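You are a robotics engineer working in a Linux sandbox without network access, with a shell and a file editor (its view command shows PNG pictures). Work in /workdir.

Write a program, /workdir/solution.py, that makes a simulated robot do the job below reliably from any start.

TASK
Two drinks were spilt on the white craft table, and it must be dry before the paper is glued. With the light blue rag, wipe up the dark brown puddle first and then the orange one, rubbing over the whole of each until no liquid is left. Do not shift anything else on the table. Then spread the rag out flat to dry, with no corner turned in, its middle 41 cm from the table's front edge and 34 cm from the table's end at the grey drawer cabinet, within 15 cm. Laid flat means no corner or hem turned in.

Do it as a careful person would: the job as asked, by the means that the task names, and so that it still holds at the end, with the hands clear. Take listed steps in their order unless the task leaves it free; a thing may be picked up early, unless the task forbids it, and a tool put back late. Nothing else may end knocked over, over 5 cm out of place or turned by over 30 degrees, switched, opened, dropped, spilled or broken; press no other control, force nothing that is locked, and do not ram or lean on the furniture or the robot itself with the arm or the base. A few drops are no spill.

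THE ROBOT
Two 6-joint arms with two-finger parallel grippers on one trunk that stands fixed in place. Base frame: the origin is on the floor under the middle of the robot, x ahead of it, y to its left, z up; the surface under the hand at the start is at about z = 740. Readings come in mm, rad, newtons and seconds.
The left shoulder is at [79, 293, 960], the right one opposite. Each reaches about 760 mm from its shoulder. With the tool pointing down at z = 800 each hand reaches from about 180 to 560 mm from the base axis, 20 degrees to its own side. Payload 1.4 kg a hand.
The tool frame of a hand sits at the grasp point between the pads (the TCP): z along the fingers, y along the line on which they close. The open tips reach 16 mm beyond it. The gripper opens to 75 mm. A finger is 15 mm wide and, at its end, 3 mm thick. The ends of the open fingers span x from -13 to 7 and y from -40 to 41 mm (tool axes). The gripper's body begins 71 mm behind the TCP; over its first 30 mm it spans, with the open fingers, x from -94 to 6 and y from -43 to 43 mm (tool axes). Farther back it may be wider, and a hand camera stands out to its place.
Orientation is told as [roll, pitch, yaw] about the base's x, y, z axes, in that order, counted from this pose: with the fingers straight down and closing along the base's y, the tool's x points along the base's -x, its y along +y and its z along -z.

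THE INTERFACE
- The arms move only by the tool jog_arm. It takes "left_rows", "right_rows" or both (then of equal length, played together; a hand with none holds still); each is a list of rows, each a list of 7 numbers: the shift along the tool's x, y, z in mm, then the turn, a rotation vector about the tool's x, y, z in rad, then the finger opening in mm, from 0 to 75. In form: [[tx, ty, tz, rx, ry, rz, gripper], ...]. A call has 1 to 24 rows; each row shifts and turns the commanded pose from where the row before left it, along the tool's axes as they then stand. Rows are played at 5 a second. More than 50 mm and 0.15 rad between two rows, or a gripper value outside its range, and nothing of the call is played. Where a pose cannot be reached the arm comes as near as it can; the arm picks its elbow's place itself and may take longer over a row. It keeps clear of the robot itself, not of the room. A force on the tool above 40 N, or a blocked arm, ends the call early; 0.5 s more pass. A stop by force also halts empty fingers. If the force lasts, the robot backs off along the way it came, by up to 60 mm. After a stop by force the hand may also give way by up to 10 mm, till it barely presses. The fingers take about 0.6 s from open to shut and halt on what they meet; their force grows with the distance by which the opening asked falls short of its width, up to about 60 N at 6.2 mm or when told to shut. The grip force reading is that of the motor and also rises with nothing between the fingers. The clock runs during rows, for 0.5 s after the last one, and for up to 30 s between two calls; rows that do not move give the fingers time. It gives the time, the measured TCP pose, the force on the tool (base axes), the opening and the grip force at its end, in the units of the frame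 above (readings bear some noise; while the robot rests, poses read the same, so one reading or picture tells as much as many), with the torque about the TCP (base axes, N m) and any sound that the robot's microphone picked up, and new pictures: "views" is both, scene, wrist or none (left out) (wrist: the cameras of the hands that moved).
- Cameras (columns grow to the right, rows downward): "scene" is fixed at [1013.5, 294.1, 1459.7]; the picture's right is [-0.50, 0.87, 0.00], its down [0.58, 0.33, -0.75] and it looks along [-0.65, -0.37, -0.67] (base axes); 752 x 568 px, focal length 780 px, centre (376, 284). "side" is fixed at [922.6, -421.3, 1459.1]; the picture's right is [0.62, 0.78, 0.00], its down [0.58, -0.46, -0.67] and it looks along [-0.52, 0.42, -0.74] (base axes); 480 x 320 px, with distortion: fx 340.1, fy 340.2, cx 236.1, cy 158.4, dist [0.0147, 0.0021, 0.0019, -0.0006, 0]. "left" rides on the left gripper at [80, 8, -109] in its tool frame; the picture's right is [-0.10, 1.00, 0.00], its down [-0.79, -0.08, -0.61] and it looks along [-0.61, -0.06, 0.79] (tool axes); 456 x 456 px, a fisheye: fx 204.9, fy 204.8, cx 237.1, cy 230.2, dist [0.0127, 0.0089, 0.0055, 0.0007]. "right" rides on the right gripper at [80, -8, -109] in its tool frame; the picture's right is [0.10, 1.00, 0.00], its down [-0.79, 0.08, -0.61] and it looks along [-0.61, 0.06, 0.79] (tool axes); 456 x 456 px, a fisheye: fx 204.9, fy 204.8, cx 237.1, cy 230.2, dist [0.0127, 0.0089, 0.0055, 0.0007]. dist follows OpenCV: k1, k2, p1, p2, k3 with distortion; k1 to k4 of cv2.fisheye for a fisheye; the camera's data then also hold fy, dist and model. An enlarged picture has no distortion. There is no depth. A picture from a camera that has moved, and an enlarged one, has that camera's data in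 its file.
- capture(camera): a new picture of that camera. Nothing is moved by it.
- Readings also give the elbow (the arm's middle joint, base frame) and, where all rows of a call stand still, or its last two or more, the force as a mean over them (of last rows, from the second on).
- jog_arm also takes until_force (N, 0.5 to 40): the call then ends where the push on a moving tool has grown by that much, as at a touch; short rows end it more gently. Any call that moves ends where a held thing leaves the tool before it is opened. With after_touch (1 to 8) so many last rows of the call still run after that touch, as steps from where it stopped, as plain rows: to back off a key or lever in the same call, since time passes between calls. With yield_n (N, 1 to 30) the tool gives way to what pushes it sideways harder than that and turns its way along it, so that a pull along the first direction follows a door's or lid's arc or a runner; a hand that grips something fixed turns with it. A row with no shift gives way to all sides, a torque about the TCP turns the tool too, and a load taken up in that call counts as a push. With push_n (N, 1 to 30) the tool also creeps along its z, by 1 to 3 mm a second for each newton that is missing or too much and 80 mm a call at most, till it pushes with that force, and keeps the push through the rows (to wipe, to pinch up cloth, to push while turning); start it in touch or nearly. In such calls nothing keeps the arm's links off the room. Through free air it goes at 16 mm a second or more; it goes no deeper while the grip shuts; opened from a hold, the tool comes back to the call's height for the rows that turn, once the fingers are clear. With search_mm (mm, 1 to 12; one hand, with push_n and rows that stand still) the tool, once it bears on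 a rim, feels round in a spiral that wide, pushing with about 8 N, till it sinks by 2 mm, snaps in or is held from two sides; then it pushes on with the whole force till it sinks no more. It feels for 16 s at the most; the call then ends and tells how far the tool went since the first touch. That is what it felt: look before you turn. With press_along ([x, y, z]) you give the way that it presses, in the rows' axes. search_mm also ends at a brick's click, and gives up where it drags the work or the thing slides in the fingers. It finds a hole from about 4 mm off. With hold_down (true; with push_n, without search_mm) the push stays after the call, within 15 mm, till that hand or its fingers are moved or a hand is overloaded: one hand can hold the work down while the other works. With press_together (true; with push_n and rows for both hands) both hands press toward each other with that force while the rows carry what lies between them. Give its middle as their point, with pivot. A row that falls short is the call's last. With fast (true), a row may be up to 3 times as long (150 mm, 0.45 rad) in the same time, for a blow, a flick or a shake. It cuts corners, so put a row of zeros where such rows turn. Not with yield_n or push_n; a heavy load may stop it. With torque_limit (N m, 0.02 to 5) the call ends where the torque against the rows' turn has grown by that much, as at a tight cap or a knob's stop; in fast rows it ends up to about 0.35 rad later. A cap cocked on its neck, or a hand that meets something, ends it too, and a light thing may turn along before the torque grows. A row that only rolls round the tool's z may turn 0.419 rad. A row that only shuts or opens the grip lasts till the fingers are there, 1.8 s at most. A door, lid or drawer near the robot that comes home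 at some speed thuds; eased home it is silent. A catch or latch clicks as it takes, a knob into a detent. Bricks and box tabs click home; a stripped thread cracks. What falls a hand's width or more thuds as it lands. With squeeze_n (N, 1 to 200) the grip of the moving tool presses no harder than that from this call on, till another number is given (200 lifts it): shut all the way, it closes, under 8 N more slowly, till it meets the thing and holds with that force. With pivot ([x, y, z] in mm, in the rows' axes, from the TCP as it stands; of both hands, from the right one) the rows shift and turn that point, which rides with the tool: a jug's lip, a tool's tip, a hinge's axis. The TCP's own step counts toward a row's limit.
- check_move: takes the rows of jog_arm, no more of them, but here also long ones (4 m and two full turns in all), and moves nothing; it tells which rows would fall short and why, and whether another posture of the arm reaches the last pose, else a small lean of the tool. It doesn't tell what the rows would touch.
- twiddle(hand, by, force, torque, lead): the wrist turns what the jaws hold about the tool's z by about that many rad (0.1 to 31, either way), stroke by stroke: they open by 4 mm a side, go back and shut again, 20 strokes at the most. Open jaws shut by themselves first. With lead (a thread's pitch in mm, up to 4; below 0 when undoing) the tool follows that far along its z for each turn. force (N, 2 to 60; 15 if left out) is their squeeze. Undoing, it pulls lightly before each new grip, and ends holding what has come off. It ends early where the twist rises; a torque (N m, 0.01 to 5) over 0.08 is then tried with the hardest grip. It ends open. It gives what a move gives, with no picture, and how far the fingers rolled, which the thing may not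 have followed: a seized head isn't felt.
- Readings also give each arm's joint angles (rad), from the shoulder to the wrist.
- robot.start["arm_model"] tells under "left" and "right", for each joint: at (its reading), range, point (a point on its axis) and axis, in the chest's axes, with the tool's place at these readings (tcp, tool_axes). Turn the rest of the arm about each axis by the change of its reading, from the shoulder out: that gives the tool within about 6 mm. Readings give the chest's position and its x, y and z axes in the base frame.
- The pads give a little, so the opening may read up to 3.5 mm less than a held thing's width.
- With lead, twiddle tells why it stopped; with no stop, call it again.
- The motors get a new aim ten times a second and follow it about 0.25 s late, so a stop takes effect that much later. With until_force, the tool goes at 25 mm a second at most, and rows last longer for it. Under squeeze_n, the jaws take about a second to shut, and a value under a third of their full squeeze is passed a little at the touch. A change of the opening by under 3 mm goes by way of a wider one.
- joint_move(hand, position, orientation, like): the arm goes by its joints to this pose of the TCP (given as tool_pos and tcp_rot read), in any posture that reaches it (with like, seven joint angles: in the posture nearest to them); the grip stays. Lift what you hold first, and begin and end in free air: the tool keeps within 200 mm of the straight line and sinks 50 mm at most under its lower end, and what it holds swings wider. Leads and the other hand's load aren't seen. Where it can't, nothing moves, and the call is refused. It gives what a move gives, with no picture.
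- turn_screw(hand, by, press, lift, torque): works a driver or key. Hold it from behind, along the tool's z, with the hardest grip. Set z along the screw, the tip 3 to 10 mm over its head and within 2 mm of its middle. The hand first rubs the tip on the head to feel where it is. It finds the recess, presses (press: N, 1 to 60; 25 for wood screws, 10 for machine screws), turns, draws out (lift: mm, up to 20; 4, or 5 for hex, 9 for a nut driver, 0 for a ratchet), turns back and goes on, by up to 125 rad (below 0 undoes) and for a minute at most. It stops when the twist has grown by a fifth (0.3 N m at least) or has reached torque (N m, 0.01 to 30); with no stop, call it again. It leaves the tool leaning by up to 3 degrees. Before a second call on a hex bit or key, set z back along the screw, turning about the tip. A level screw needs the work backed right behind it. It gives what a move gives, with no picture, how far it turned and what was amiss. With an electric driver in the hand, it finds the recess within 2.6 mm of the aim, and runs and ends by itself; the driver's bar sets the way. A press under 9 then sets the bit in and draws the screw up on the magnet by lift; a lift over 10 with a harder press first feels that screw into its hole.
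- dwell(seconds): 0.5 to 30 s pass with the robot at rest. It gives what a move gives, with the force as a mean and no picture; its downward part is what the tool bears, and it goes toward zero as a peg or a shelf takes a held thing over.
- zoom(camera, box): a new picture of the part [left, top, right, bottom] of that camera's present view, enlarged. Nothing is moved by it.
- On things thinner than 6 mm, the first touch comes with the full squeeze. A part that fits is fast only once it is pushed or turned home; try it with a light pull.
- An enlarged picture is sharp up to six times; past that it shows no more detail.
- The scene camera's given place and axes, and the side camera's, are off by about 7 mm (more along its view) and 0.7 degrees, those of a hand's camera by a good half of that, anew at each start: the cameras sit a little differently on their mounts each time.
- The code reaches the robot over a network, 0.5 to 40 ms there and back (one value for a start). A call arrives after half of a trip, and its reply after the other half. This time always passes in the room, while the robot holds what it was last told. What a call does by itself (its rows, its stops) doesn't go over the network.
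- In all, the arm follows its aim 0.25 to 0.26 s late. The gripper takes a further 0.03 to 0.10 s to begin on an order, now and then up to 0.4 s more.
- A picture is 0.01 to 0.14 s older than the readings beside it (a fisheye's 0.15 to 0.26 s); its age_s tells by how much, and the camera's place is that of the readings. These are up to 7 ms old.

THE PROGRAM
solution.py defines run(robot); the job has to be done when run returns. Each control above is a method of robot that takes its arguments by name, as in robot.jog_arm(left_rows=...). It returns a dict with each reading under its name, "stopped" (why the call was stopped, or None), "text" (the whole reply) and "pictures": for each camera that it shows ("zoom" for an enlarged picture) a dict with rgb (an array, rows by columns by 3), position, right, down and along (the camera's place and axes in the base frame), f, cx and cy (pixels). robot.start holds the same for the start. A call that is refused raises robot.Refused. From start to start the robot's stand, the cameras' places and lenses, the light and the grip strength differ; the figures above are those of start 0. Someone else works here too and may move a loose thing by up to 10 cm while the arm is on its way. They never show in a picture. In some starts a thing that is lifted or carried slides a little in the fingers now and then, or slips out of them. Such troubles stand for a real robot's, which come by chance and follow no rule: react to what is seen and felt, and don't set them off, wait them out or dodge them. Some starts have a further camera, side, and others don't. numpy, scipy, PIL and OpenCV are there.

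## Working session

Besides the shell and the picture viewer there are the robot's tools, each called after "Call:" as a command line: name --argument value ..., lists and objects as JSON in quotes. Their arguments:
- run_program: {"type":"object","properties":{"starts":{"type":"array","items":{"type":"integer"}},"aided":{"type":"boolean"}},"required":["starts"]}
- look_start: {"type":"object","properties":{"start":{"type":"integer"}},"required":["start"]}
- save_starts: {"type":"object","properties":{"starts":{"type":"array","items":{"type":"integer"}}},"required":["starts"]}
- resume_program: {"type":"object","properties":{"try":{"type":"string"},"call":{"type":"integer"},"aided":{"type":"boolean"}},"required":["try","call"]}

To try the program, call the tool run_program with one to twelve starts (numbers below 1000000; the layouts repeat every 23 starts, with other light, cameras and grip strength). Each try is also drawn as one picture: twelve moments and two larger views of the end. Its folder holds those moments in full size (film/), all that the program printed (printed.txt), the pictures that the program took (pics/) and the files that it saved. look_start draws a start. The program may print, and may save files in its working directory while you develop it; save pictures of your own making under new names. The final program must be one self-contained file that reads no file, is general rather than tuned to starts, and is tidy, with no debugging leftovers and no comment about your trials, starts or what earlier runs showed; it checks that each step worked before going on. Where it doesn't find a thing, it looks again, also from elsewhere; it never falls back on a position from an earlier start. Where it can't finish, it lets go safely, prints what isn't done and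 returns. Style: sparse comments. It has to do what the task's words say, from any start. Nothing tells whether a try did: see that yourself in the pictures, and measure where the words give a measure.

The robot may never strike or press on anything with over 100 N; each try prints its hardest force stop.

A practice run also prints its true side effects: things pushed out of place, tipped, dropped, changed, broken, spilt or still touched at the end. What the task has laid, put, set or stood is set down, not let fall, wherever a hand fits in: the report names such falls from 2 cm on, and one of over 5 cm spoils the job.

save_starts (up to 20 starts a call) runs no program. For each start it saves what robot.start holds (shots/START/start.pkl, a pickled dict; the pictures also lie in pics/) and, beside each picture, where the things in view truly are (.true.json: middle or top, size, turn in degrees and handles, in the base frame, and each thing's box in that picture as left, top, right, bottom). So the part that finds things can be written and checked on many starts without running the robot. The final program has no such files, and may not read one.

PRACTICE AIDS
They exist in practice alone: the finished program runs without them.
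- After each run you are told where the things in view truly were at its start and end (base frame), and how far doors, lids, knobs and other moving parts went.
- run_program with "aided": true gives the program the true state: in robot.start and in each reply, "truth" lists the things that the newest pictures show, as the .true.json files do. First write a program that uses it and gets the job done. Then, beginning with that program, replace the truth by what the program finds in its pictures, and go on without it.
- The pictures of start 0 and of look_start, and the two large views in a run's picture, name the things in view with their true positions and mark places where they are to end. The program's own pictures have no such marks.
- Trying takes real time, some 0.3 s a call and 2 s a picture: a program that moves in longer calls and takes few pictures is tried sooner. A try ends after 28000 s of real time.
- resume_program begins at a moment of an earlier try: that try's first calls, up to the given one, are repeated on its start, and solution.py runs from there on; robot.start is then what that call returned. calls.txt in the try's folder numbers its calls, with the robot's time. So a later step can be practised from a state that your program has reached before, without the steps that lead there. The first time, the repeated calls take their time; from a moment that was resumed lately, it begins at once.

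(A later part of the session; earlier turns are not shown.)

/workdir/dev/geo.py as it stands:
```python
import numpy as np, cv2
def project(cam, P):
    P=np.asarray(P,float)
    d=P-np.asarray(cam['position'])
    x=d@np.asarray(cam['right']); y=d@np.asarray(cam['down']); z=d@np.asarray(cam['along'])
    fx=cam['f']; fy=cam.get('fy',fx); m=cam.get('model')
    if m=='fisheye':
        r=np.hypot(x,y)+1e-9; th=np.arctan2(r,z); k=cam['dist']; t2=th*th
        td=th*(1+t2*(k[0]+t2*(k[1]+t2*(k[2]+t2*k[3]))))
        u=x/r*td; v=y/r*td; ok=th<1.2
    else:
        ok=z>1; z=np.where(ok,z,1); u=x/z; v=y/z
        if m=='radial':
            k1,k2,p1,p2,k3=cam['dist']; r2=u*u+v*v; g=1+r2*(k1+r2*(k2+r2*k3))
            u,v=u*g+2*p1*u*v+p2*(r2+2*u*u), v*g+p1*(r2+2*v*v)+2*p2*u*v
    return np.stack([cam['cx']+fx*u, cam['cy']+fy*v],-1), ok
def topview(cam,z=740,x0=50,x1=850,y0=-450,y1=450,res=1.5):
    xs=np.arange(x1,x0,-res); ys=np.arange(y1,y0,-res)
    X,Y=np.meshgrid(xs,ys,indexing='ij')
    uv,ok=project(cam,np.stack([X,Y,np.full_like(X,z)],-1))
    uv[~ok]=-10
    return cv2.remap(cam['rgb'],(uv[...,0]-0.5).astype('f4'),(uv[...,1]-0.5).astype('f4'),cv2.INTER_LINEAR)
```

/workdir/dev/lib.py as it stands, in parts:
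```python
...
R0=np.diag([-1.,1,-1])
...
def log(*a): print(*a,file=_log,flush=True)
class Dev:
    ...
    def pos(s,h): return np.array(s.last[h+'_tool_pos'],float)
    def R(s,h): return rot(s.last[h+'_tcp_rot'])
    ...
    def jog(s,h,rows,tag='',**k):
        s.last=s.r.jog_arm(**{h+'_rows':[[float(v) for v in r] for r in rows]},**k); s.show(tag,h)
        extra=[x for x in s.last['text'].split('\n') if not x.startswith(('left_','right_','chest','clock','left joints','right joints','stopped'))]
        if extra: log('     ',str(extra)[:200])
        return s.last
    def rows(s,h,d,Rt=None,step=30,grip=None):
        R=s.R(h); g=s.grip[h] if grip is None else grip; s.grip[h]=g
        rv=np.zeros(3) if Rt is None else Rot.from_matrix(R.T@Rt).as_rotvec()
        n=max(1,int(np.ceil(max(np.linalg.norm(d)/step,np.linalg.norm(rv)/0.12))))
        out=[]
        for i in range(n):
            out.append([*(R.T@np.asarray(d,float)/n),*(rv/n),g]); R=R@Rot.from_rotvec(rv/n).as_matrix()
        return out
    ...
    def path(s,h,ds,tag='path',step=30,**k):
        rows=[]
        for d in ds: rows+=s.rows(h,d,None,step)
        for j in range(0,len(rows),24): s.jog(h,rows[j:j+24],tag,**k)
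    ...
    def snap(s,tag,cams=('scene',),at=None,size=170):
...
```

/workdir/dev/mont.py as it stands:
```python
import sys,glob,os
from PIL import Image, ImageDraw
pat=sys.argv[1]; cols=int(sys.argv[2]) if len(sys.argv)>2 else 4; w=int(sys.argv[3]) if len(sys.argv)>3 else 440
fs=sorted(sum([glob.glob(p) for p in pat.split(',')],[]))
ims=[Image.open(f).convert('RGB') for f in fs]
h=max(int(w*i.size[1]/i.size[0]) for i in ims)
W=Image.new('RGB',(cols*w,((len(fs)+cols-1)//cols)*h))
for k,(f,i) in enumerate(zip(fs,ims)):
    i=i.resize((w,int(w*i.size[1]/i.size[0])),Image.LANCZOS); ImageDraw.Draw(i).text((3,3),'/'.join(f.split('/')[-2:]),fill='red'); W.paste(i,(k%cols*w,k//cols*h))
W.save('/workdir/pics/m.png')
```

View /workdir/pics/m.png

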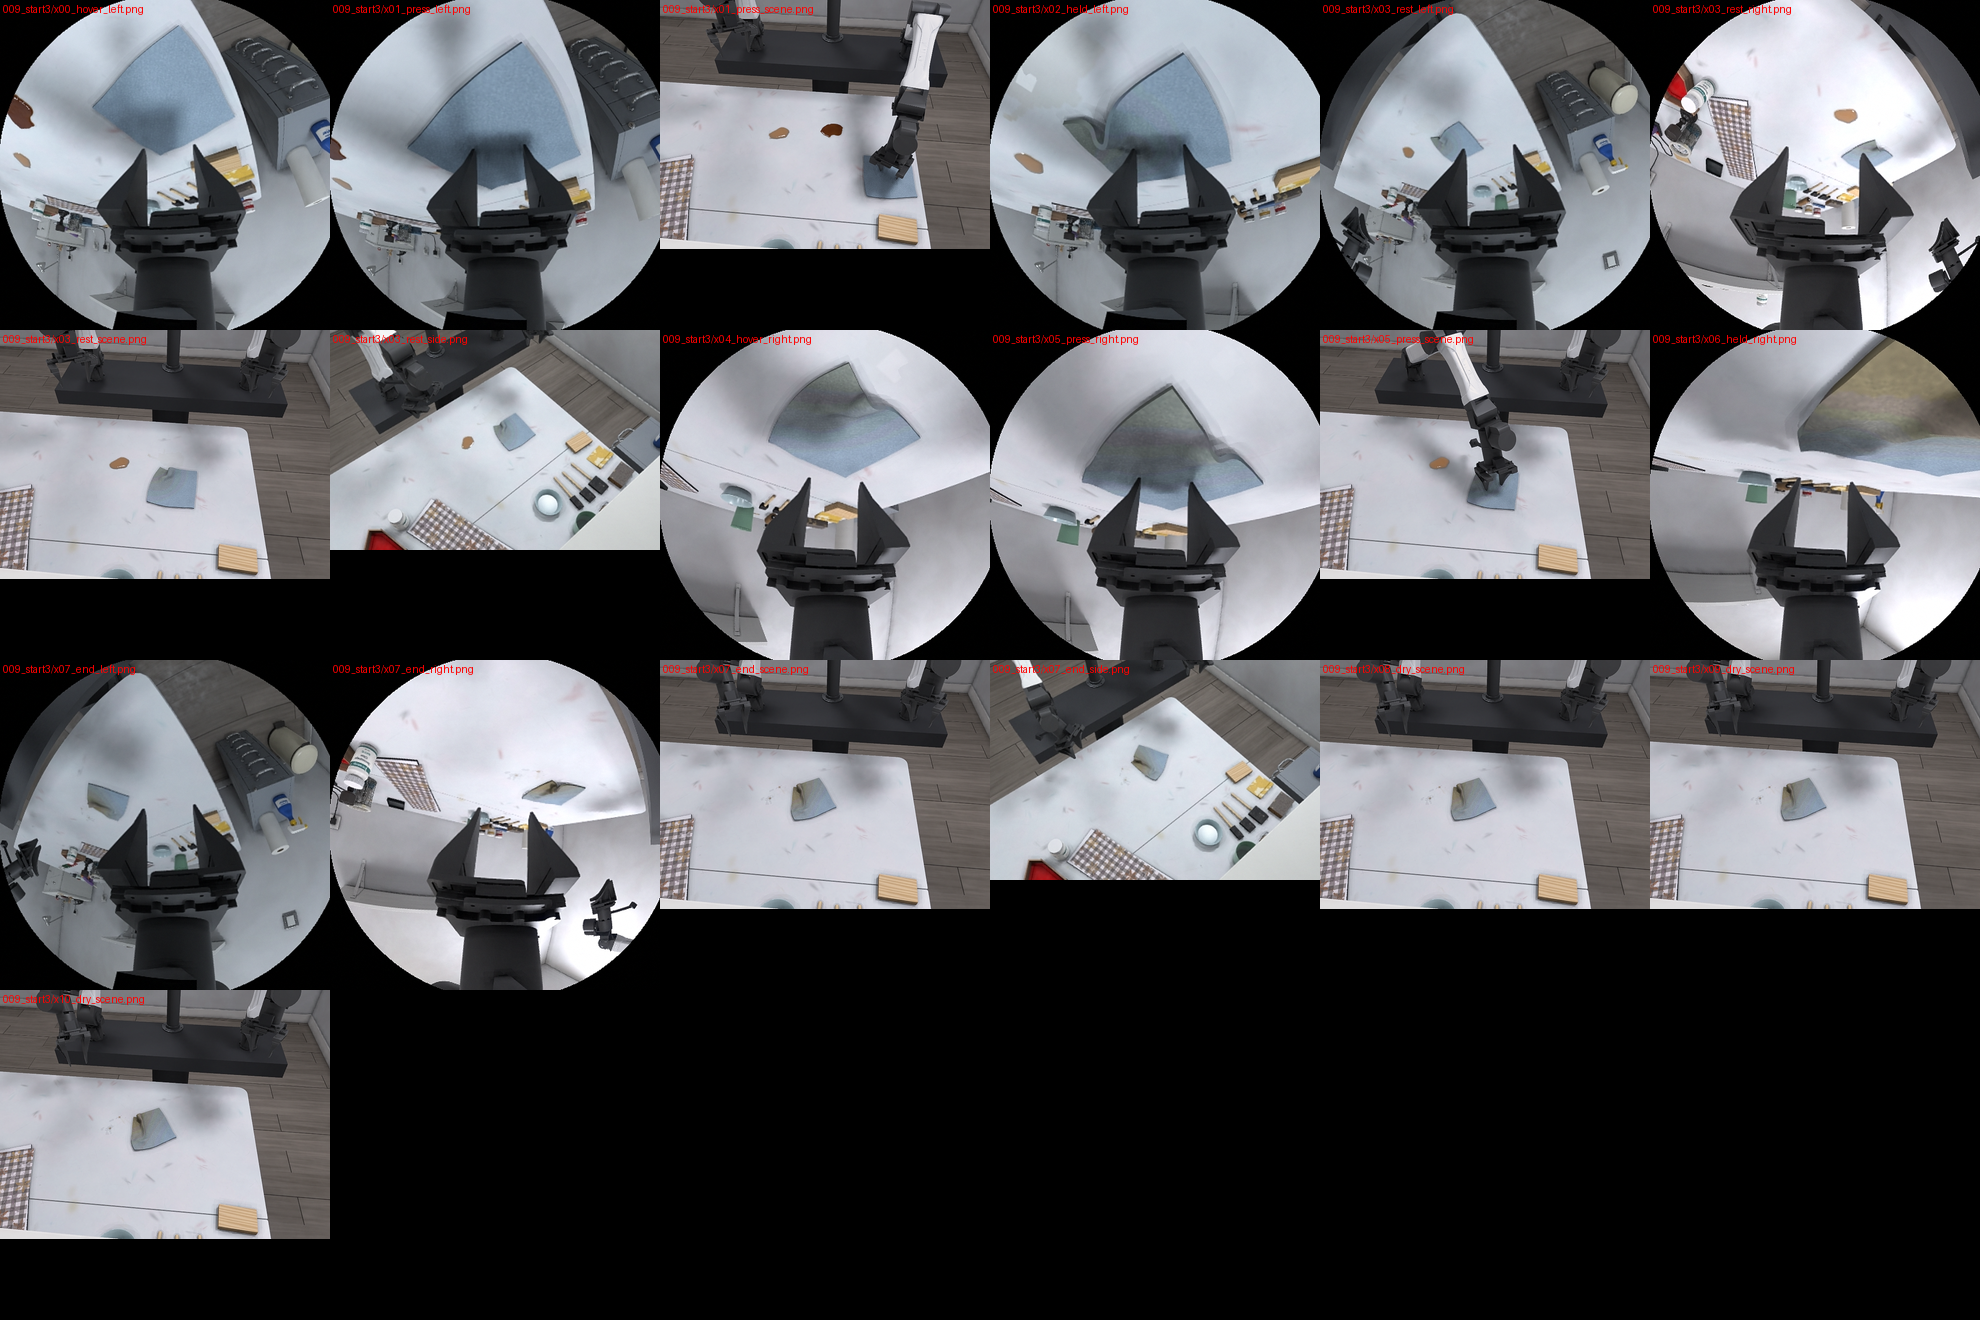

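```bash
cd /workdir; r=$(ls -d runs/*start7 | tail -1); grep -v "^     \|^move\|^press\|^down" $r/log.txt | cut -c1-135 | sed 's/ w=.* g=[0-9.]* / /' | grep -v "err along" | head -42; cat > dev/topm.py <<'E'
import sys,glob,json; sys.path.insert(0,'/workdir/dev')
from geo import *
def load(f):
    c=json.load(open(f[:-4]+'.json')); c['rgb']=cv2.imread(f)[...,::-1].copy(); return c
if __name__=='__main__':
    fs=sorted(sum([glob.glob(p) for p in sys.argv[1].split(',')],[])); cols=int(sys.argv[2]); box=[float(v) for v in sys.argv[3].split(',')]
    ims=[]
    for f in fs:
        im=topview(load(f),743,*box).copy(); cv2.putText(im,f.split('/')[-3][-9:]+' '+f.split('/')[-1][:-4],(3,12),0,.42,(255,0,0),1); ims.append(im)
    while len(ims)%cols: ims.append(ims[0]*0)
    cv2.imwrite('/workdir/pics/m.png',np.vstack([np.hstack(ims[i:i+cols]) for i in range(0,len(ims),cols)])[...,::-1])
E
ls $r/pics/*.png | xargs -n1 basename | tr '\n' ' '; python3 dev/mont.py "$r/x02*.png,$r/x04*.png,$r/x06*.png,$r/x07*scene.png,$r/x03*scene.png,$r/x10*scene.png" 3 520
```

```text
park       t=1.9 p=[322.1, -275.9, 1012.3] r=[-0.005, -0.304, 0.499] F=[3.0, 0.8, 2.9] 
posture left -0.51 0.05
   truth [([489.0, 266.0, 743.0], [[565.0, 197.0, 746.0], [554.0, 344.0, 743.0], [407.0, 336.0, 743.0], [419.0, 189.0, 743.0]], 746.0)]
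   tip [488.8 265.1 746.7]
   tip [488.9 265.  743.1]
   truth [([489.0, 266.0, 743.0], [[565.0, 197.0, 746.0], [554.0, 344.0, 743.0], [408.0, 336.0, 743.0], [419.0, 189.0, 743.0]], 746.0)]
drag       t=13.1 p=[353.3, 231.7, 759.3] r=[0.046, -0.211, -0.505] F=[5.8, 2.4, 13.0] 
drag       t=16.2 p=[273.5, 61.7, 759.4] r=[0.019, -0.034, -0.506] F=[-1.6, 4.3, 7.1] 
drag       t=17.9 p=[296.1, 121.0, 759.5] r=[-0.037, -0.08, -0.499] F=[-2.4, -4.7, 11.5] 
drag       t=19.7 p=[279.7, 59.6, 759.3] r=[0.023, -0.03, -0.508] F=[-1.6, 5.5, 7.8] 
drag       t=21.6 p=[321.9, 122.3, 759.3] r=[-0.035, -0.052, -0.497] F=[-0.7, -4.3, 9.3] 
drag       t=23.5 p=[343.6, 56.1, 758.9] r=[0.012, -0.018, -0.504] F=[-4.2, 4.6, 7.2] 
drag       t=25.2 p=[360.0, 117.7, 759.6] r=[-0.028, -0.103, -0.502] F=[2.7, -5.4, 8.7] 
drag       t=26.6 p=[354.5, 90.2, 758.8] r=[0.024, -0.042, -0.504] F=[-2.7, 5.2, 8.6] 
drag       t=28.5 p=[289.4, 65.2, 760.4] r=[-0.003, -0.164, -0.496] F=[5.7, 1.9, 11.2] 
drag       t=31.8 p=[453.6, 86.2, 759.3] r=[-0.014, -0.035, -0.499] F=[-6.7, 2.1, 6.4] 
   truth [([447.0, 89.0, 745.0], [[526.0, 151.0, 743.0], [380.0, 163.0, 743.0], [383.0, 17.0, 746.0], [482.0, 12.0, 744.0]], 761.0)]
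ease       t=32.6 p=[452.9, 85.2, 759.7] r=[-0.012, -0.057, -0.501] F=[5.4, -3.3, 6.2] 
lift       t=34.3 p=[447.3, 88.2, 812.7] r=[-0.012, -0.03, -0.503] F=[2.1, -1.0, -2.3] 
park       t=36.7 p=[327.6, 272.4, 1023.5] r=[0.008, -0.299, -0.499] F=[1.6, -1.6, -0.1] 
   truth [([446.0, 90.0, 744.0], [[527.0, 151.0, 743.0], [381.0, 169.0, 743.0], [377.0, 21.0, 745.0], [482.0, 11.0, 744.0]], 760.0)]
posture right 0.59 0.45
   truth [([446.0, 90.0, 744.0], [[527.0, 151.0, 743.0], [381.0, 169.0, 743.0], [377.0, 21.0, 745.0], [482.0, 11.0, 744.0]], 760.0)]
   tip [448.4  92.6 750.8]
   tip [450.   93.9 750. ]
   truth [([447.0, 92.0, 744.0], [[529.0, 150.0, 743.0], [384.0, 172.0, 743.0], [375.0, 25.0, 747.0], [482.0, 11.0, 744.0]], 760.0)]
drag       t=50.2 p=[373.8, -106.8, 754.3] r=[-0.001, -0.77, 0.63] F=[1.0, 5.6, 9.2] 
drag       t=51.5 p=[347.1, -86.5, 754.7] r=[-0.051, -0.78, 0.562] F=[6.2, -4.1, 12.4] 
drag       t=52.7 p=[355.3, -83.9, 763.2] r=[-0.054, -0.836, 0.569] F=[0.8, 0.5, 0.2] stopped in row 2 (right hand): the a
drag       t=54.0 p=[344.5, -40.9, 759.4] r=[-0.054, -0.843, 0.566] F=[-0.6, -2.8, 4.9] 
drag       t=56.4 p=[391.7, -147.4, 755.3] r=[-0.036, -0.936, 0.609] F=[-1.8, 2.0, 8.4] 
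drag       t=58.5 p=[373.0, -57.1, 757.3] r=[-0.065, -0.915, 0.555] F=[-0.2, -4.5, 7.1] 
drag       t=60.0 p=[390.0, -103.6, 755.6] r=[-0.019, -0.955, 0.593] F=[-3.1, 3.5, 9.2] 
drag       t=62.0 p=[353.9, -88.7, 785.7] r=[-0.353, -1.152, 0.871] F=[14.9, -4.0, 23.3] 
drag       t=65.5 p=[456.8, -28.5, 766.1] r=[-0.038, -0.785, 0.567] F=[-4.5, -1.9, 1.8] 
   truth [([492.0, -57.0, 745.0], [[578.0, -90.0, 744.0], [515.0, 43.0, 743.0], [427.0, -53.0, 743.0], [441.0, -137.0, 743.0]], 763.0)]
ease       t=66.3 p=[453.2, -30.8, 762.8] r=[-0.038, -0.789, 0.567] F=[0.3, 1.1, 2.6] 
lift       t=68.0 p=[429.5, -44.5, 830.6] r=[-0.038, -0.783, 0.574] F=[4.4, 1.4, -1.4] 
park       t=70.3 p=[266.1, -290.0, 935.3] r=[0.002, -0.626, 0.45] F=[0.1, 2.6, -2.9] 
   truth [([491.0, -57.0, 745.0], [[578.0, -91.0, 744.0], [516.0, 43.0, 743.0], [424.0, -50.0, 743.0], [441.0, -139.0, 743.0]], 763.0)]
   truth [([491.0, -57.0, 745.0], [[578.0, -91.0, 744.0], [516.0, 43.0, 743.0], [424.0, -50.0, 743.0], [441.0, -139.0, 743.0]], 763.0)]
   truth [([491.0, -57.0, 745.0], [[578.0, -91.0, 744.0], [516.0, 43.0, 743.0], [424.0, -50.0, 743.0], [441.0, -139.0, 743.0]], 763.0)]
000_left.png 000_right.png 000_scene.png 000_side.png 002_scene.png 005_left.png 010_left.png 011_scene.png 025_left.png 030_scene.png 031_side.png 032_left.png 033_right.png 034_scene.png 037_right.png 042_right.png 043_scene.png 056_right.png 060_scene.png 061_side.png 062_left.png 063_right.png 066_scene.png 069_scene.png 072_scene.png 
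```

View /workdir/pics/m.png

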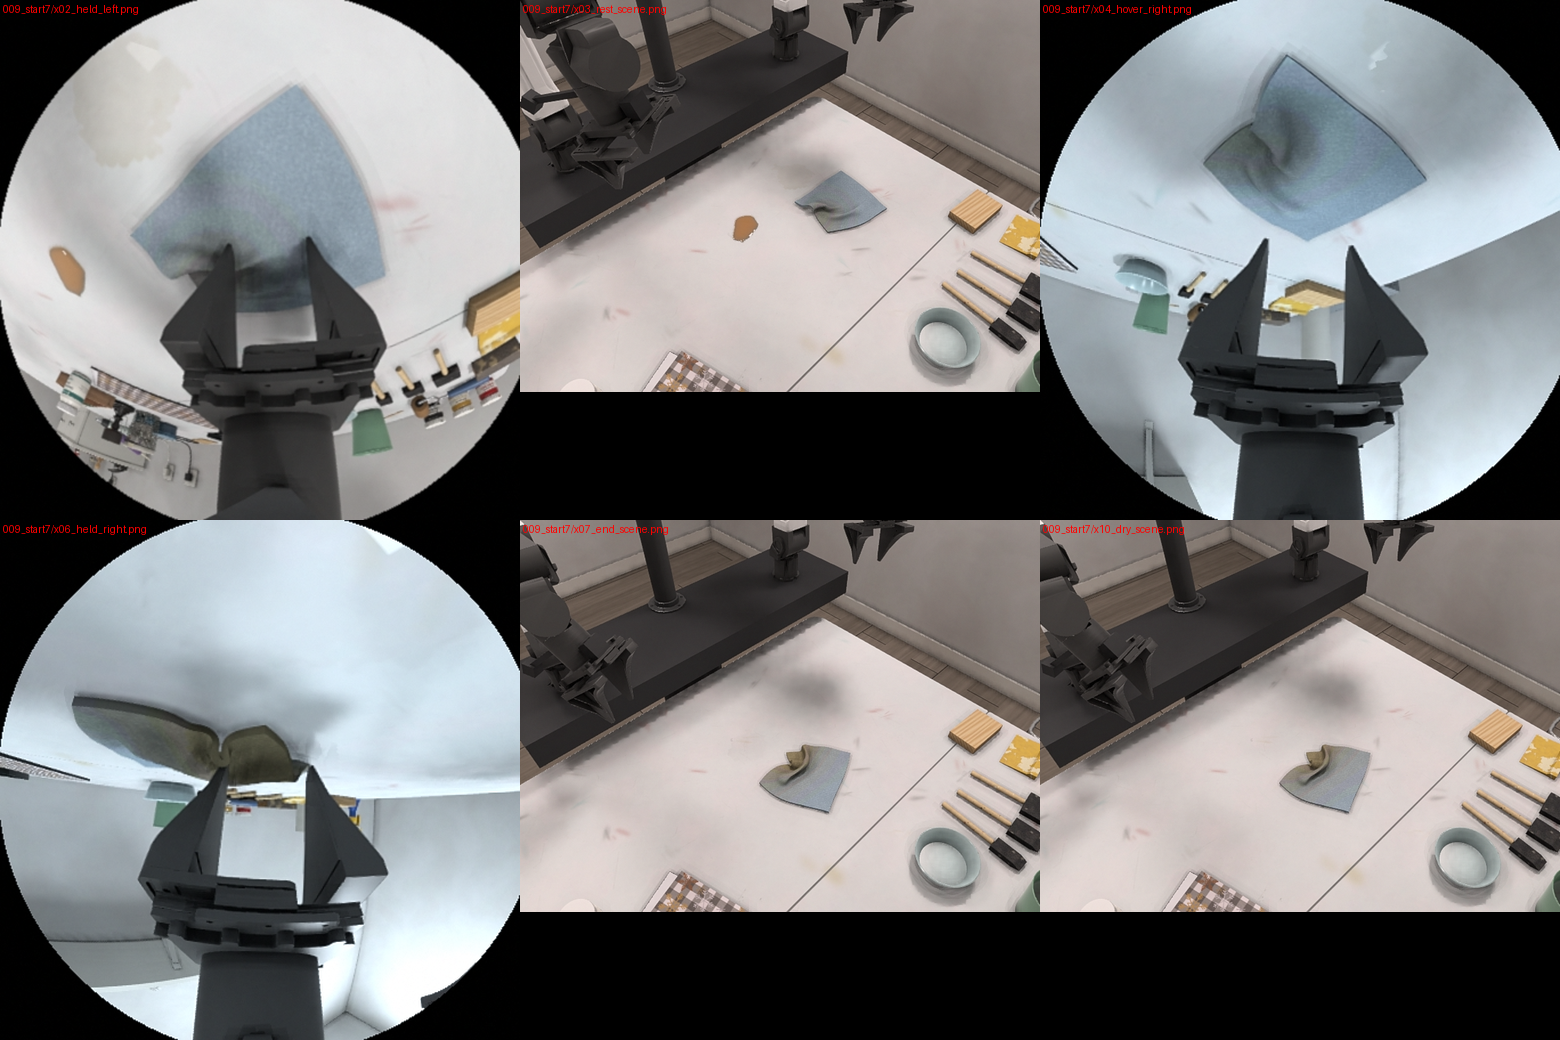

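```bash
cd /workdir
cat > dev/arm4.py <<'E'
def orient(yaw,tilt): return Rot.from_euler('xyz',[0,-tilt,yaw]).as_matrix()@R0
TIP=np.array([-3,0,16.])
def unit(v): return v/np.linalg.norm(v)
class Arm:
    def __init__(s,d,h):
        s.d=d; s.h=h; s.R=d.R(h); s.base=np.array([60,300 if h=='left' else -300.]); s.open=75; s.pushn=3
    def tip(s): return s.d.pos(s.h)+s.d.R(s.h)@TIP
    def stretch(s,p,R,z):
        w=np.array([*p,z])+R@(np.array([-44,0,-240.4])-TIP)
        return np.hypot(np.linalg.norm(w[:2]-s.base)-20,w[2]-960)/516
    def tilt(s,p,yaw):
        for t in np.arange(0,.61,.025):
            if s.stretch(p,orient(yaw,t),780)<.96: return t
        return 9
    def radial(s,p): v=p-s.base; return np.arctan2(v[1],v[0])
    def shift(s,dv,Rt=None,step=35,tag='',**k):
        rv=np.zeros(3) if Rt is None else Rot.from_matrix(s.R.T@Rt).as_rotvec()
        n=max(1,int(np.ceil(max(np.linalg.norm(dv)/step,np.linalg.norm(rv)/0.12)))); n=min(n,24); rows=[]
        for i in range(n):
            rows.append([*(s.R.T@np.asarray(dv,float)/n),*(rv/n),s.open]); s.R=s.R@Rot.from_rotvec(rv/n).as_matrix()
        s.d.jog(s.h,rows,tag,**k)
        if s.d.last['stopped']: s.R=s.d.R(s.h)
    def move(s,p,R,tag='move',step=35):
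        s.R=s.d.R(s.h); s.shift(np.array(p)-R@TIP-s.d.pos(s.h),R,tag=tag,step=step)
    def push(s,R=None): return dict(push_n=s.pushn,press_along=[float(v) for v in s.R.T@[0,0,-1]])
    def press(s,p,R):
        s.move([*p,800],R)
        s.move([*p,762],R,step=15,tag='down')
        for i in range(3):
            z=s.tip()[2]; s.d.jog(s.h,[[0]*6+[s.open]]*4,'press',**s.push())
            if z-s.tip()[2]<4: break
    def drag(s,p,R):
        dv=p-s.tip()[:2]; u=unit(dv)
        s.shift([*(dv+15*u),0],R,step=12,tag='drag',**s.push())
        e=s.tip()[:2]-p; log('   err along',round(e@u,1),'across',round(e@[-u[1],u[0]],1),'tipz',s.tip()[2].round(1),'u',u.round(1))
    def lift(s): s.shift([0,0,75],step=15,tag='lift')
    def park(s):
        sg=np.sign(s.base[1]); s.move([330,sg*270,1000],orient(-sg*.5,.3),'park')
def rag(robot):
    for c in ('scene','side'):
        for t in robot.capture(camera=c)['truth']:
            if 'rag' in t['name']:
                k=np.array(t['corners']); log('   RAG',t['centre'],'top',t['top_z'],'sides',np.linalg.norm(k-np.roll(k,1,0),axis=1).round(),'z',k[:,2])
                return np.array(t['centre'][:2]),k[:,:2]
def pull(a,robot,state,goal,across):
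    c,k=state; u=unit(goal-c)
    far=max([c+55*u,goal+55*u],key=lambda p:np.linalg.norm(p-a.base)); yaw=a.radial(far); a.open=30
    if across:
        y2=yaw+(np.arctan2(u[1],u[0])-yaw+np.pi/2)%np.pi-np.pi/2; a.open=60
        if a.tilt(far,y2)==0: yaw=y2
    side=np.array([-np.sin(yaw),np.cos(yaw)])*(a.open/2+2)
    r=max(r for r in range(0,90,2) if all(cv2.pointPolygonTest(k.astype('f4'),tuple(map(float,c+r*u+sg*side)),True)>18 for sg in(1,-1)))
    p=c+r*u; e=goal+r*u
    while a.tilt(e,yaw)>1: e=e-5*u
    log('PULL',a.h,p.round(),e.round(),'r',r,'yaw',round(yaw,2),'tilt',a.tilt(p,yaw),a.tilt(e,yaw))
    a.press(p,orient(yaw,a.tilt(p,yaw))); a.drag(e,orient(yaw,a.tilt(e,yaw))); a.lift()
    return rag(robot)
E
cat > dev/e4.py <<'E'
def run(robot):
    d=Dev(robot); L=Arm(d,'left'); R=Arm(d,'right'); ALL=('scene','side','left','right')
    across=robot.start['pictures']['scene']['f']>700; log('across',across)
    T=np.array([t['top'][:2] for t in robot.start['truth'] if 'table' in t['name']][0])
    b=T+[-214,60]; o=T+[-181,-119]
    R.park(); s=rag(robot)
    s=pull(L,robot,s,b+[-10,-10],across)
    s=pull(L,robot,s,b+[20,150],across); d.snap('out',('left',))
    s=pull(L,robot,s,b+[0,-10],across)
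    L.park(); s=rag(robot)
    s=pull(R,robot,s,o+[5,-40],across)
    s=pull(R,robot,s,o+[-15,130],across); d.snap('out',('right',))
    s=pull(R,robot,s,o+[-5,-40],across)
    s=pull(R,robot,s,T,across); d.snap('out',('right',))
    R.park(); d.snap('end',ALL)
    robot.dwell(seconds=8); d.snap('dry',('scene',),T+[-100,0,740][:2] if 0 else [T[0]-100,T[1],740],260)
E
cat dev/geo.py dev/lib.py dev/arm4.py dev/e4.py > solution.py
```

```text
(no output)
```

Call:
run_program --starts '[3,7,0,20]' --aided true

```text
start 3: the program ran to its end; ended at 105 s after 71 calls; force stops 0; side effects: none; picture: runs/010_start3/film.png
truly, at the start (base frame, mm): blue rag middle [539.0, 216.0, 743.0]; left of the table top [585.0, -30.0, 740.0], turned -90.0 degrees
truly, at the end (base frame, mm): blue rag middle [582.0, -36.0, 743.0]; left of the table top [585.0, -30.0, 740.0], turned -90.0 degrees; decoupage glue lid middle [533.0, -552.0, 832.0], turned -110.0 degrees; decoupage glue jar middle [533.0, -552.0, 788.0], turned -110.0 degrees
truly, parts that move: brayer roller turns from 0 (shut) to 360 (open) degrees: -0.3 at the start, -0.3 to -0.3 on the way, -0.3 at the end

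start 7: the program ran to its end; ended at 104 s after 71 calls; force stops 0; side effects: none; picture: runs/010_start7/film.png
truly, at the start (base frame, mm): blue rag middle [489.0, 266.0, 743.0]; left of the table top [535.0, 20.0, 740.0], turned -90.0 degrees
truly, at the end (base frame, mm): blue rag middle [548.0, 22.0, 743.0]; left of the table top [535.0, 20.0, 740.0], turned -90.0 degrees; decoupage glue lid middle [483.0, -502.0, 832.0], turned -110.0 degrees; decoupage glue jar middle [483.0, -502.0, 788.0], turned -110.0 degrees; pine shelf block middle [662.0, 275.0, 749.0], turned -94.0 degrees; long gingham paper middle [639.0, -381.0, 745.0]
truly, parts that move: brayer roller turns from 0 (shut) to 360 (open) degrees: -0.3 at the start, -0.3 to -0.3 on the way, -0.3 at the end

start 0: the program ran to its end; ended at 109 s after 71 calls; force stops 0; side effects: none; picture: runs/010_start0/film.png
truly, at the start (base frame, mm): blue rag middle [539.0, 216.0, 743.0]; left of the table top [585.0, -30.0, 740.0], turned -90.0 degrees; pine shelf block middle [712.0, 225.0, 749.0], turned -94.0 degrees
truly, at the end (base frame, mm): blue rag middle [591.0, -30.0, 743.0]; left of the table top [585.0, -30.0, 740.0], turned -90.0 degrees; decoupage glue lid middle [533.0, -552.0, 832.0], turned -110.0 degrees; decoupage glue jar middle [533.0, -552.0, 788.0], turned -110.0 degrees
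truly, parts that move: brayer roller turns from 0 (shut) to 360 (open) degrees: -0.3 at the start, -0.3 to -0.3 on the way, -0.3 at the end

start 20: the program ran to its end; ended at 108 s after 71 calls; force stops 0; side effects: none; picture: runs/010_start20/film.png
truly, at the start (base frame, mm): blue rag middle [489.0, 216.0, 743.0]; left of the table top [535.0, -30.0, 740.0], turned -90.0 degrees; pine shelf block middle [662.0, 225.0, 749.0], turned -94.0 degrees
truly, at the end (base frame, mm): blue rag middle [551.0, -23.0, 743.0]; left of the table top [535.0, -30.0, 740.0], turned -90.0 degrees; decoupage glue lid middle [483.0, -552.0, 832.0], turned -110.0 degrees; decoupage glue jar middle [483.0, -552.0, 788.0], turned -110.0 degrees; pine shelf block middle [662.0, 225.0, 749.0], turned -94.0 degrees; long gingham paper middle [639.0, -432.0, 745.0]
```

```bash
cd /workdir; n=$(ls runs | tail -1 | cut -c1-3); for r in runs/${n}_*; do echo $r; grep "^across\|RAG\|err along\|stop\|reach" $r/log.txt | cut -c1-120; done; grep "^PULL\|^drag" runs/${n}_start3/log.txt | cut -c1-100; python3 dev/mont.py "runs/${n}_*/x*dry*.png" 2 700
```

```text
runs/010_start0
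across True
   RAG [539.0, 216.0, 743.0] top 746.0 sides [146. 147. 147. 147.] z [746. 743. 743. 743.]
   err along 3.2 across 14.6 tipz 744.4 u [-0.7 -0.7]
   RAG [363.0, 16.0, 744.0] top 759.0 sides [117. 147. 147. 146.] z [746. 743. 743. 743.]
   err along 9.9 across -11.3 tipz 743.1 u [0.1 1. ]
   RAG [395.0, 189.0, 743.0] top 749.0 sides [142. 146. 146. 147.] z [746. 744. 743. 743.]
   err along 1.8 across 2.0 tipz 743.5 u [-0.2 -1. ]
   RAG [374.0, 22.0, 743.0] top 748.0 sides [143. 147. 147. 135.] z [746. 744. 743. 743.]
   RAG [374.0, 22.0, 743.0] top 748.0 sides [143. 147. 147. 135.] z [746. 744. 743. 743.]
   err along 1.3 across 14.8 tipz 744.1 u [ 0.2 -1. ]
   RAG [419.0, -188.0, 743.0] top 746.0 sides [143. 147. 143. 134.] z [746. 744. 743. 743.]
   err along 3.6 across -2.3 tipz 746.2 u [-0.2  1. ]
   RAG [390.0, -22.0, 743.0] top 746.0 sides [143. 147. 146. 147.] z [745. 743. 743. 743.]
   err along -3.2 across 16.4 tipz 744.7 u [ 0. -1.]
   RAG [399.0, -183.0, 743.0] top 746.0 sides [143. 146. 144. 137.] z [746. 743. 743. 743.]
   err along 25.6 across -3.1 tipz 750.8 u [0.8 0.6]
      ['right hand out of reach, approached as far as the arm can: row 5 (row 5: the arm is stretched; short by 16.0 mm 
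   RAG [591.0, -30.0, 743.0] top 746.0 sides [146. 146. 147. 145.] z [746. 743. 743. 743.]
runs/010_start20
across True
   RAG [489.0, 216.0, 743.0] top 746.0 sides [146. 147. 147. 147.] z [746. 743. 743. 743.]
   err along 4.6 across 13.4 tipz 747.1 u [-0.7 -0.7]
   RAG [304.0, 23.0, 743.0] top 756.0 sides [129. 147. 147. 145.] z [746. 743. 743. 743.]
   err along 12.2 across -13.1 tipz 740.8 u [0.2 1. ]
   RAG [347.0, 193.0, 743.0] top 751.0 sides [143. 147. 147. 147.] z [746. 743. 743. 743.]
   err along -4.2 across -1.3 tipz 744.2 u [-0.2 -1. ]
   RAG [320.0, 23.0, 743.0] top 749.0 sides [142. 147. 146. 138.] z [746. 743. 743. 743.]
   RAG [320.0, 23.0, 743.0] top 749.0 sides [142. 147. 146. 138.] z [746. 743. 743. 743.]
   err along 5.4 across 14.4 tipz 744.8 u [ 0.2 -1. ]
   RAG [373.0, -191.0, 743.0] top 750.0 sides [142. 147. 147. 136.] z [746. 743. 743. 743.]
   err along 3.9 across -4.0 tipz 745.9 u [-0.2  1. ]
   RAG [344.0, -23.0, 743.0] top 746.0 sides [143. 147. 146. 147.] z [746. 743. 743. 743.]
   err along -5.3 across 18.5 tipz 745.3 u [ 0. -1.]
   RAG [364.0, -191.0, 743.0] top 749.0 sides [139. 148. 147. 142.] z [746. 743. 743. 743.]
   err along 25.2 across -5.0 tipz 751.5 u [0.7 0.7]
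      ['right hand out of reach, approached as far as the arm can: row 5 (row 5: the arm is stretched; short by 15.0 mm 
   RAG [551.0, -23.0, 743.0] top 746.0 sides [147. 147. 145. 146.] z [746. 743. 743. 743.]
runs/010_start3
across False
   RAG [539.0, 216.0, 743.0] top 746.0 sides [146. 147. 147. 147.] z [746. 743. 743. 743.]
   err along -3.5 across 7.9 tipz 743.6 u [-0.7 -0.7]
   RAG [357.0, 16.0, 743.0] top 746.0 sides [144. 148. 147. 145.] z [746. 743. 743. 743.]
   err along 6.1 across -8.7 tipz 742.0 u [0.2 1. ]
   RAG [399.0, 189.0, 743.0] top 750.0 sides [144. 148. 147. 145.] z [746. 743. 743. 743.]
   err along 4.2 across 0.6 tipz 744.0 u [-0.2 -1. ]
   RAG [368.0, 17.0, 743.0] top 749.0 sides [141. 147. 146. 132.] z [746. 743. 743. 743.]
   RAG [368.0, 17.0, 743.0] top 749.0 sides [141. 147. 146. 132.] z [746. 743. 743. 743.]
   err along -4.5 across 7.3 tipz 742.6 u [ 0.2 -1. ]
   RAG [413.0, -183.0, 744.0] top 766.0 sides [143. 147. 145. 115.] z [746. 743. 748. 743.]
   err along 5.3 across -0.3 tipz 745.1 u [-0.2  1. ]
   RAG [389.0, -23.0, 743.0] top 745.0 sides [139. 148. 147. 147.] z [745. 743. 743. 743.]
   err along -6.5 across 14.4 tipz 742.7 u [ 0. -1.]
   RAG [414.0, -188.0, 743.0] top 749.0 sides [146. 143. 132. 142.] z [743. 743. 743. 745.]
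   err along 25.0 across -6.2 tipz 750.5 u [0.7 0.7]
      ['right hand out of reach, approached as far as the arm can: row 4 (row 4: the arm is stretched; short by 8.0 mm a
   RAG [582.0, -36.0, 743.0] top 750.0 sides [145. 145. 146. 144.] z [743. 743. 743. 745.]
runs/010_start7
across False
   RAG [489.0, 266.0, 743.0] top 746.0 sides [146. 147. 147. 147.] z [746. 743. 743. 743.]
   err along 1.2 across 3.8 tipz 743.8 u [-0.7 -0.7]
   RAG [307.0, 77.0, 743.0] top 747.0 sides [144. 147. 147. 146.] z [746. 743. 743. 743.]
   err along 7.7 across -1.5 tipz 742.5 u [0.2 1. ]
   RAG [341.0, 227.0, 743.0] top 750.0 sides [144. 148. 145. 147.] z [746. 743. 743. 743.]
   err along 2.4 across -3.1 tipz 743.7 u [-0.1 -1. ]
   RAG [320.0, 76.0, 743.0] top 749.0 sides [141. 147. 145. 132.] z [746. 743. 743. 743.]
   RAG [320.0, 76.0, 743.0] top 749.0 sides [141. 147. 145. 132.] z [746. 743. 743. 743.]
   err along -4.4 across 14.9 tipz 743.4 u [ 0.2 -1. ]
   RAG [376.0, -135.0, 744.0] top 766.0 sides [143. 148. 146. 119.] z [745. 743. 748. 743.]
   err along 3.9 across 0.5 tipz 746.4 u [-0.2  1. ]
   RAG [340.0, 27.0, 743.0] top 745.0 sides [139. 147. 146. 147.] z [745. 743. 743. 743.]
   err along -9.8 across 18.6 tipz 743.7 u [ 0. -1.]
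   RAG [377.0, -140.0, 743.0] top 747.0 sides [147. 145. 137. 140.] z [743. 743. 743. 745.]
   err along 25.9 across -6.7 tipz 751.2 u [0.7 0.7]
   RAG [548.0, 22.0, 743.0] top 748.0 sides [146. 145. 147. 144.] z [743. 743. 743. 745.]
PULL left [503. 176.] [325. -20.] r 54 yaw -0.27 tilt 0.0 0.0
drag       t=14.6 p=[329.0, -22.1, 759.4] r=[0.021, -0.059, -0.271] F=[1.5, 5.2, 7.7] w=30.1 g=0.2 
PULL left [366.  57.] [400. 221.] r 42 yaw -0.64 tilt 0.0 0.0
drag       t=26.5 p=[406.2, 228.1, 757.8] r=[-0.015, -0.056, -0.642] F=[2.0, -3.3, 8.9] w=30.4 g=0.0
PULL left [391. 142.] [363. -27.] r 48 yaw -0.84 tilt 0.0 0.0
drag       t=38.3 p=[360.8, -29.8, 760.0] r=[0.026, 0.017, -0.84] F=[-4.5, 8.0, 5.5] w=29.9 g=0.1 
PULL right [375. -16.] [ 416. -222.] r 34 yaw 0.69 tilt 0.0 0.0
drag       t=54.8 p=[419.3, -219.3, 758.4] r=[0.028, -0.049, 0.689] F=[4.0, 5.6, 7.6] w=30.0 g=0.1 
PULL right [ 407. -143.] [383.  21.] r 40 yaw 0.81 tilt 0.0 0.0
drag       t=66.7 p=[380.4, 24.0, 761.1] r=[-0.021, 0.01, 0.807] F=[-4.1, -7.0, 5.5] w=30.1 g=0.0 
PULL right [391. -63.] [ 401. -229.] r 40 yaw 0.59 tilt 0.0 0.0
drag       t=78.6 p=[412.1, -224.8, 758.3] r=[0.037, -0.096, 0.585] F=[2.4, 6.0, 8.7] w=30.1 g=0.0 
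PULL right [ 454. -151.] [610.  -7.] r 54 yaw 0.5 tilt 0.0 0.6000000000000001
drag       t=91.5 p=[622.1, 0.2, 761.8] r=[-0.014, -0.618, 0.496] F=[-6.3, -4.2, 3.7] w=30.1 g=0.0 
```

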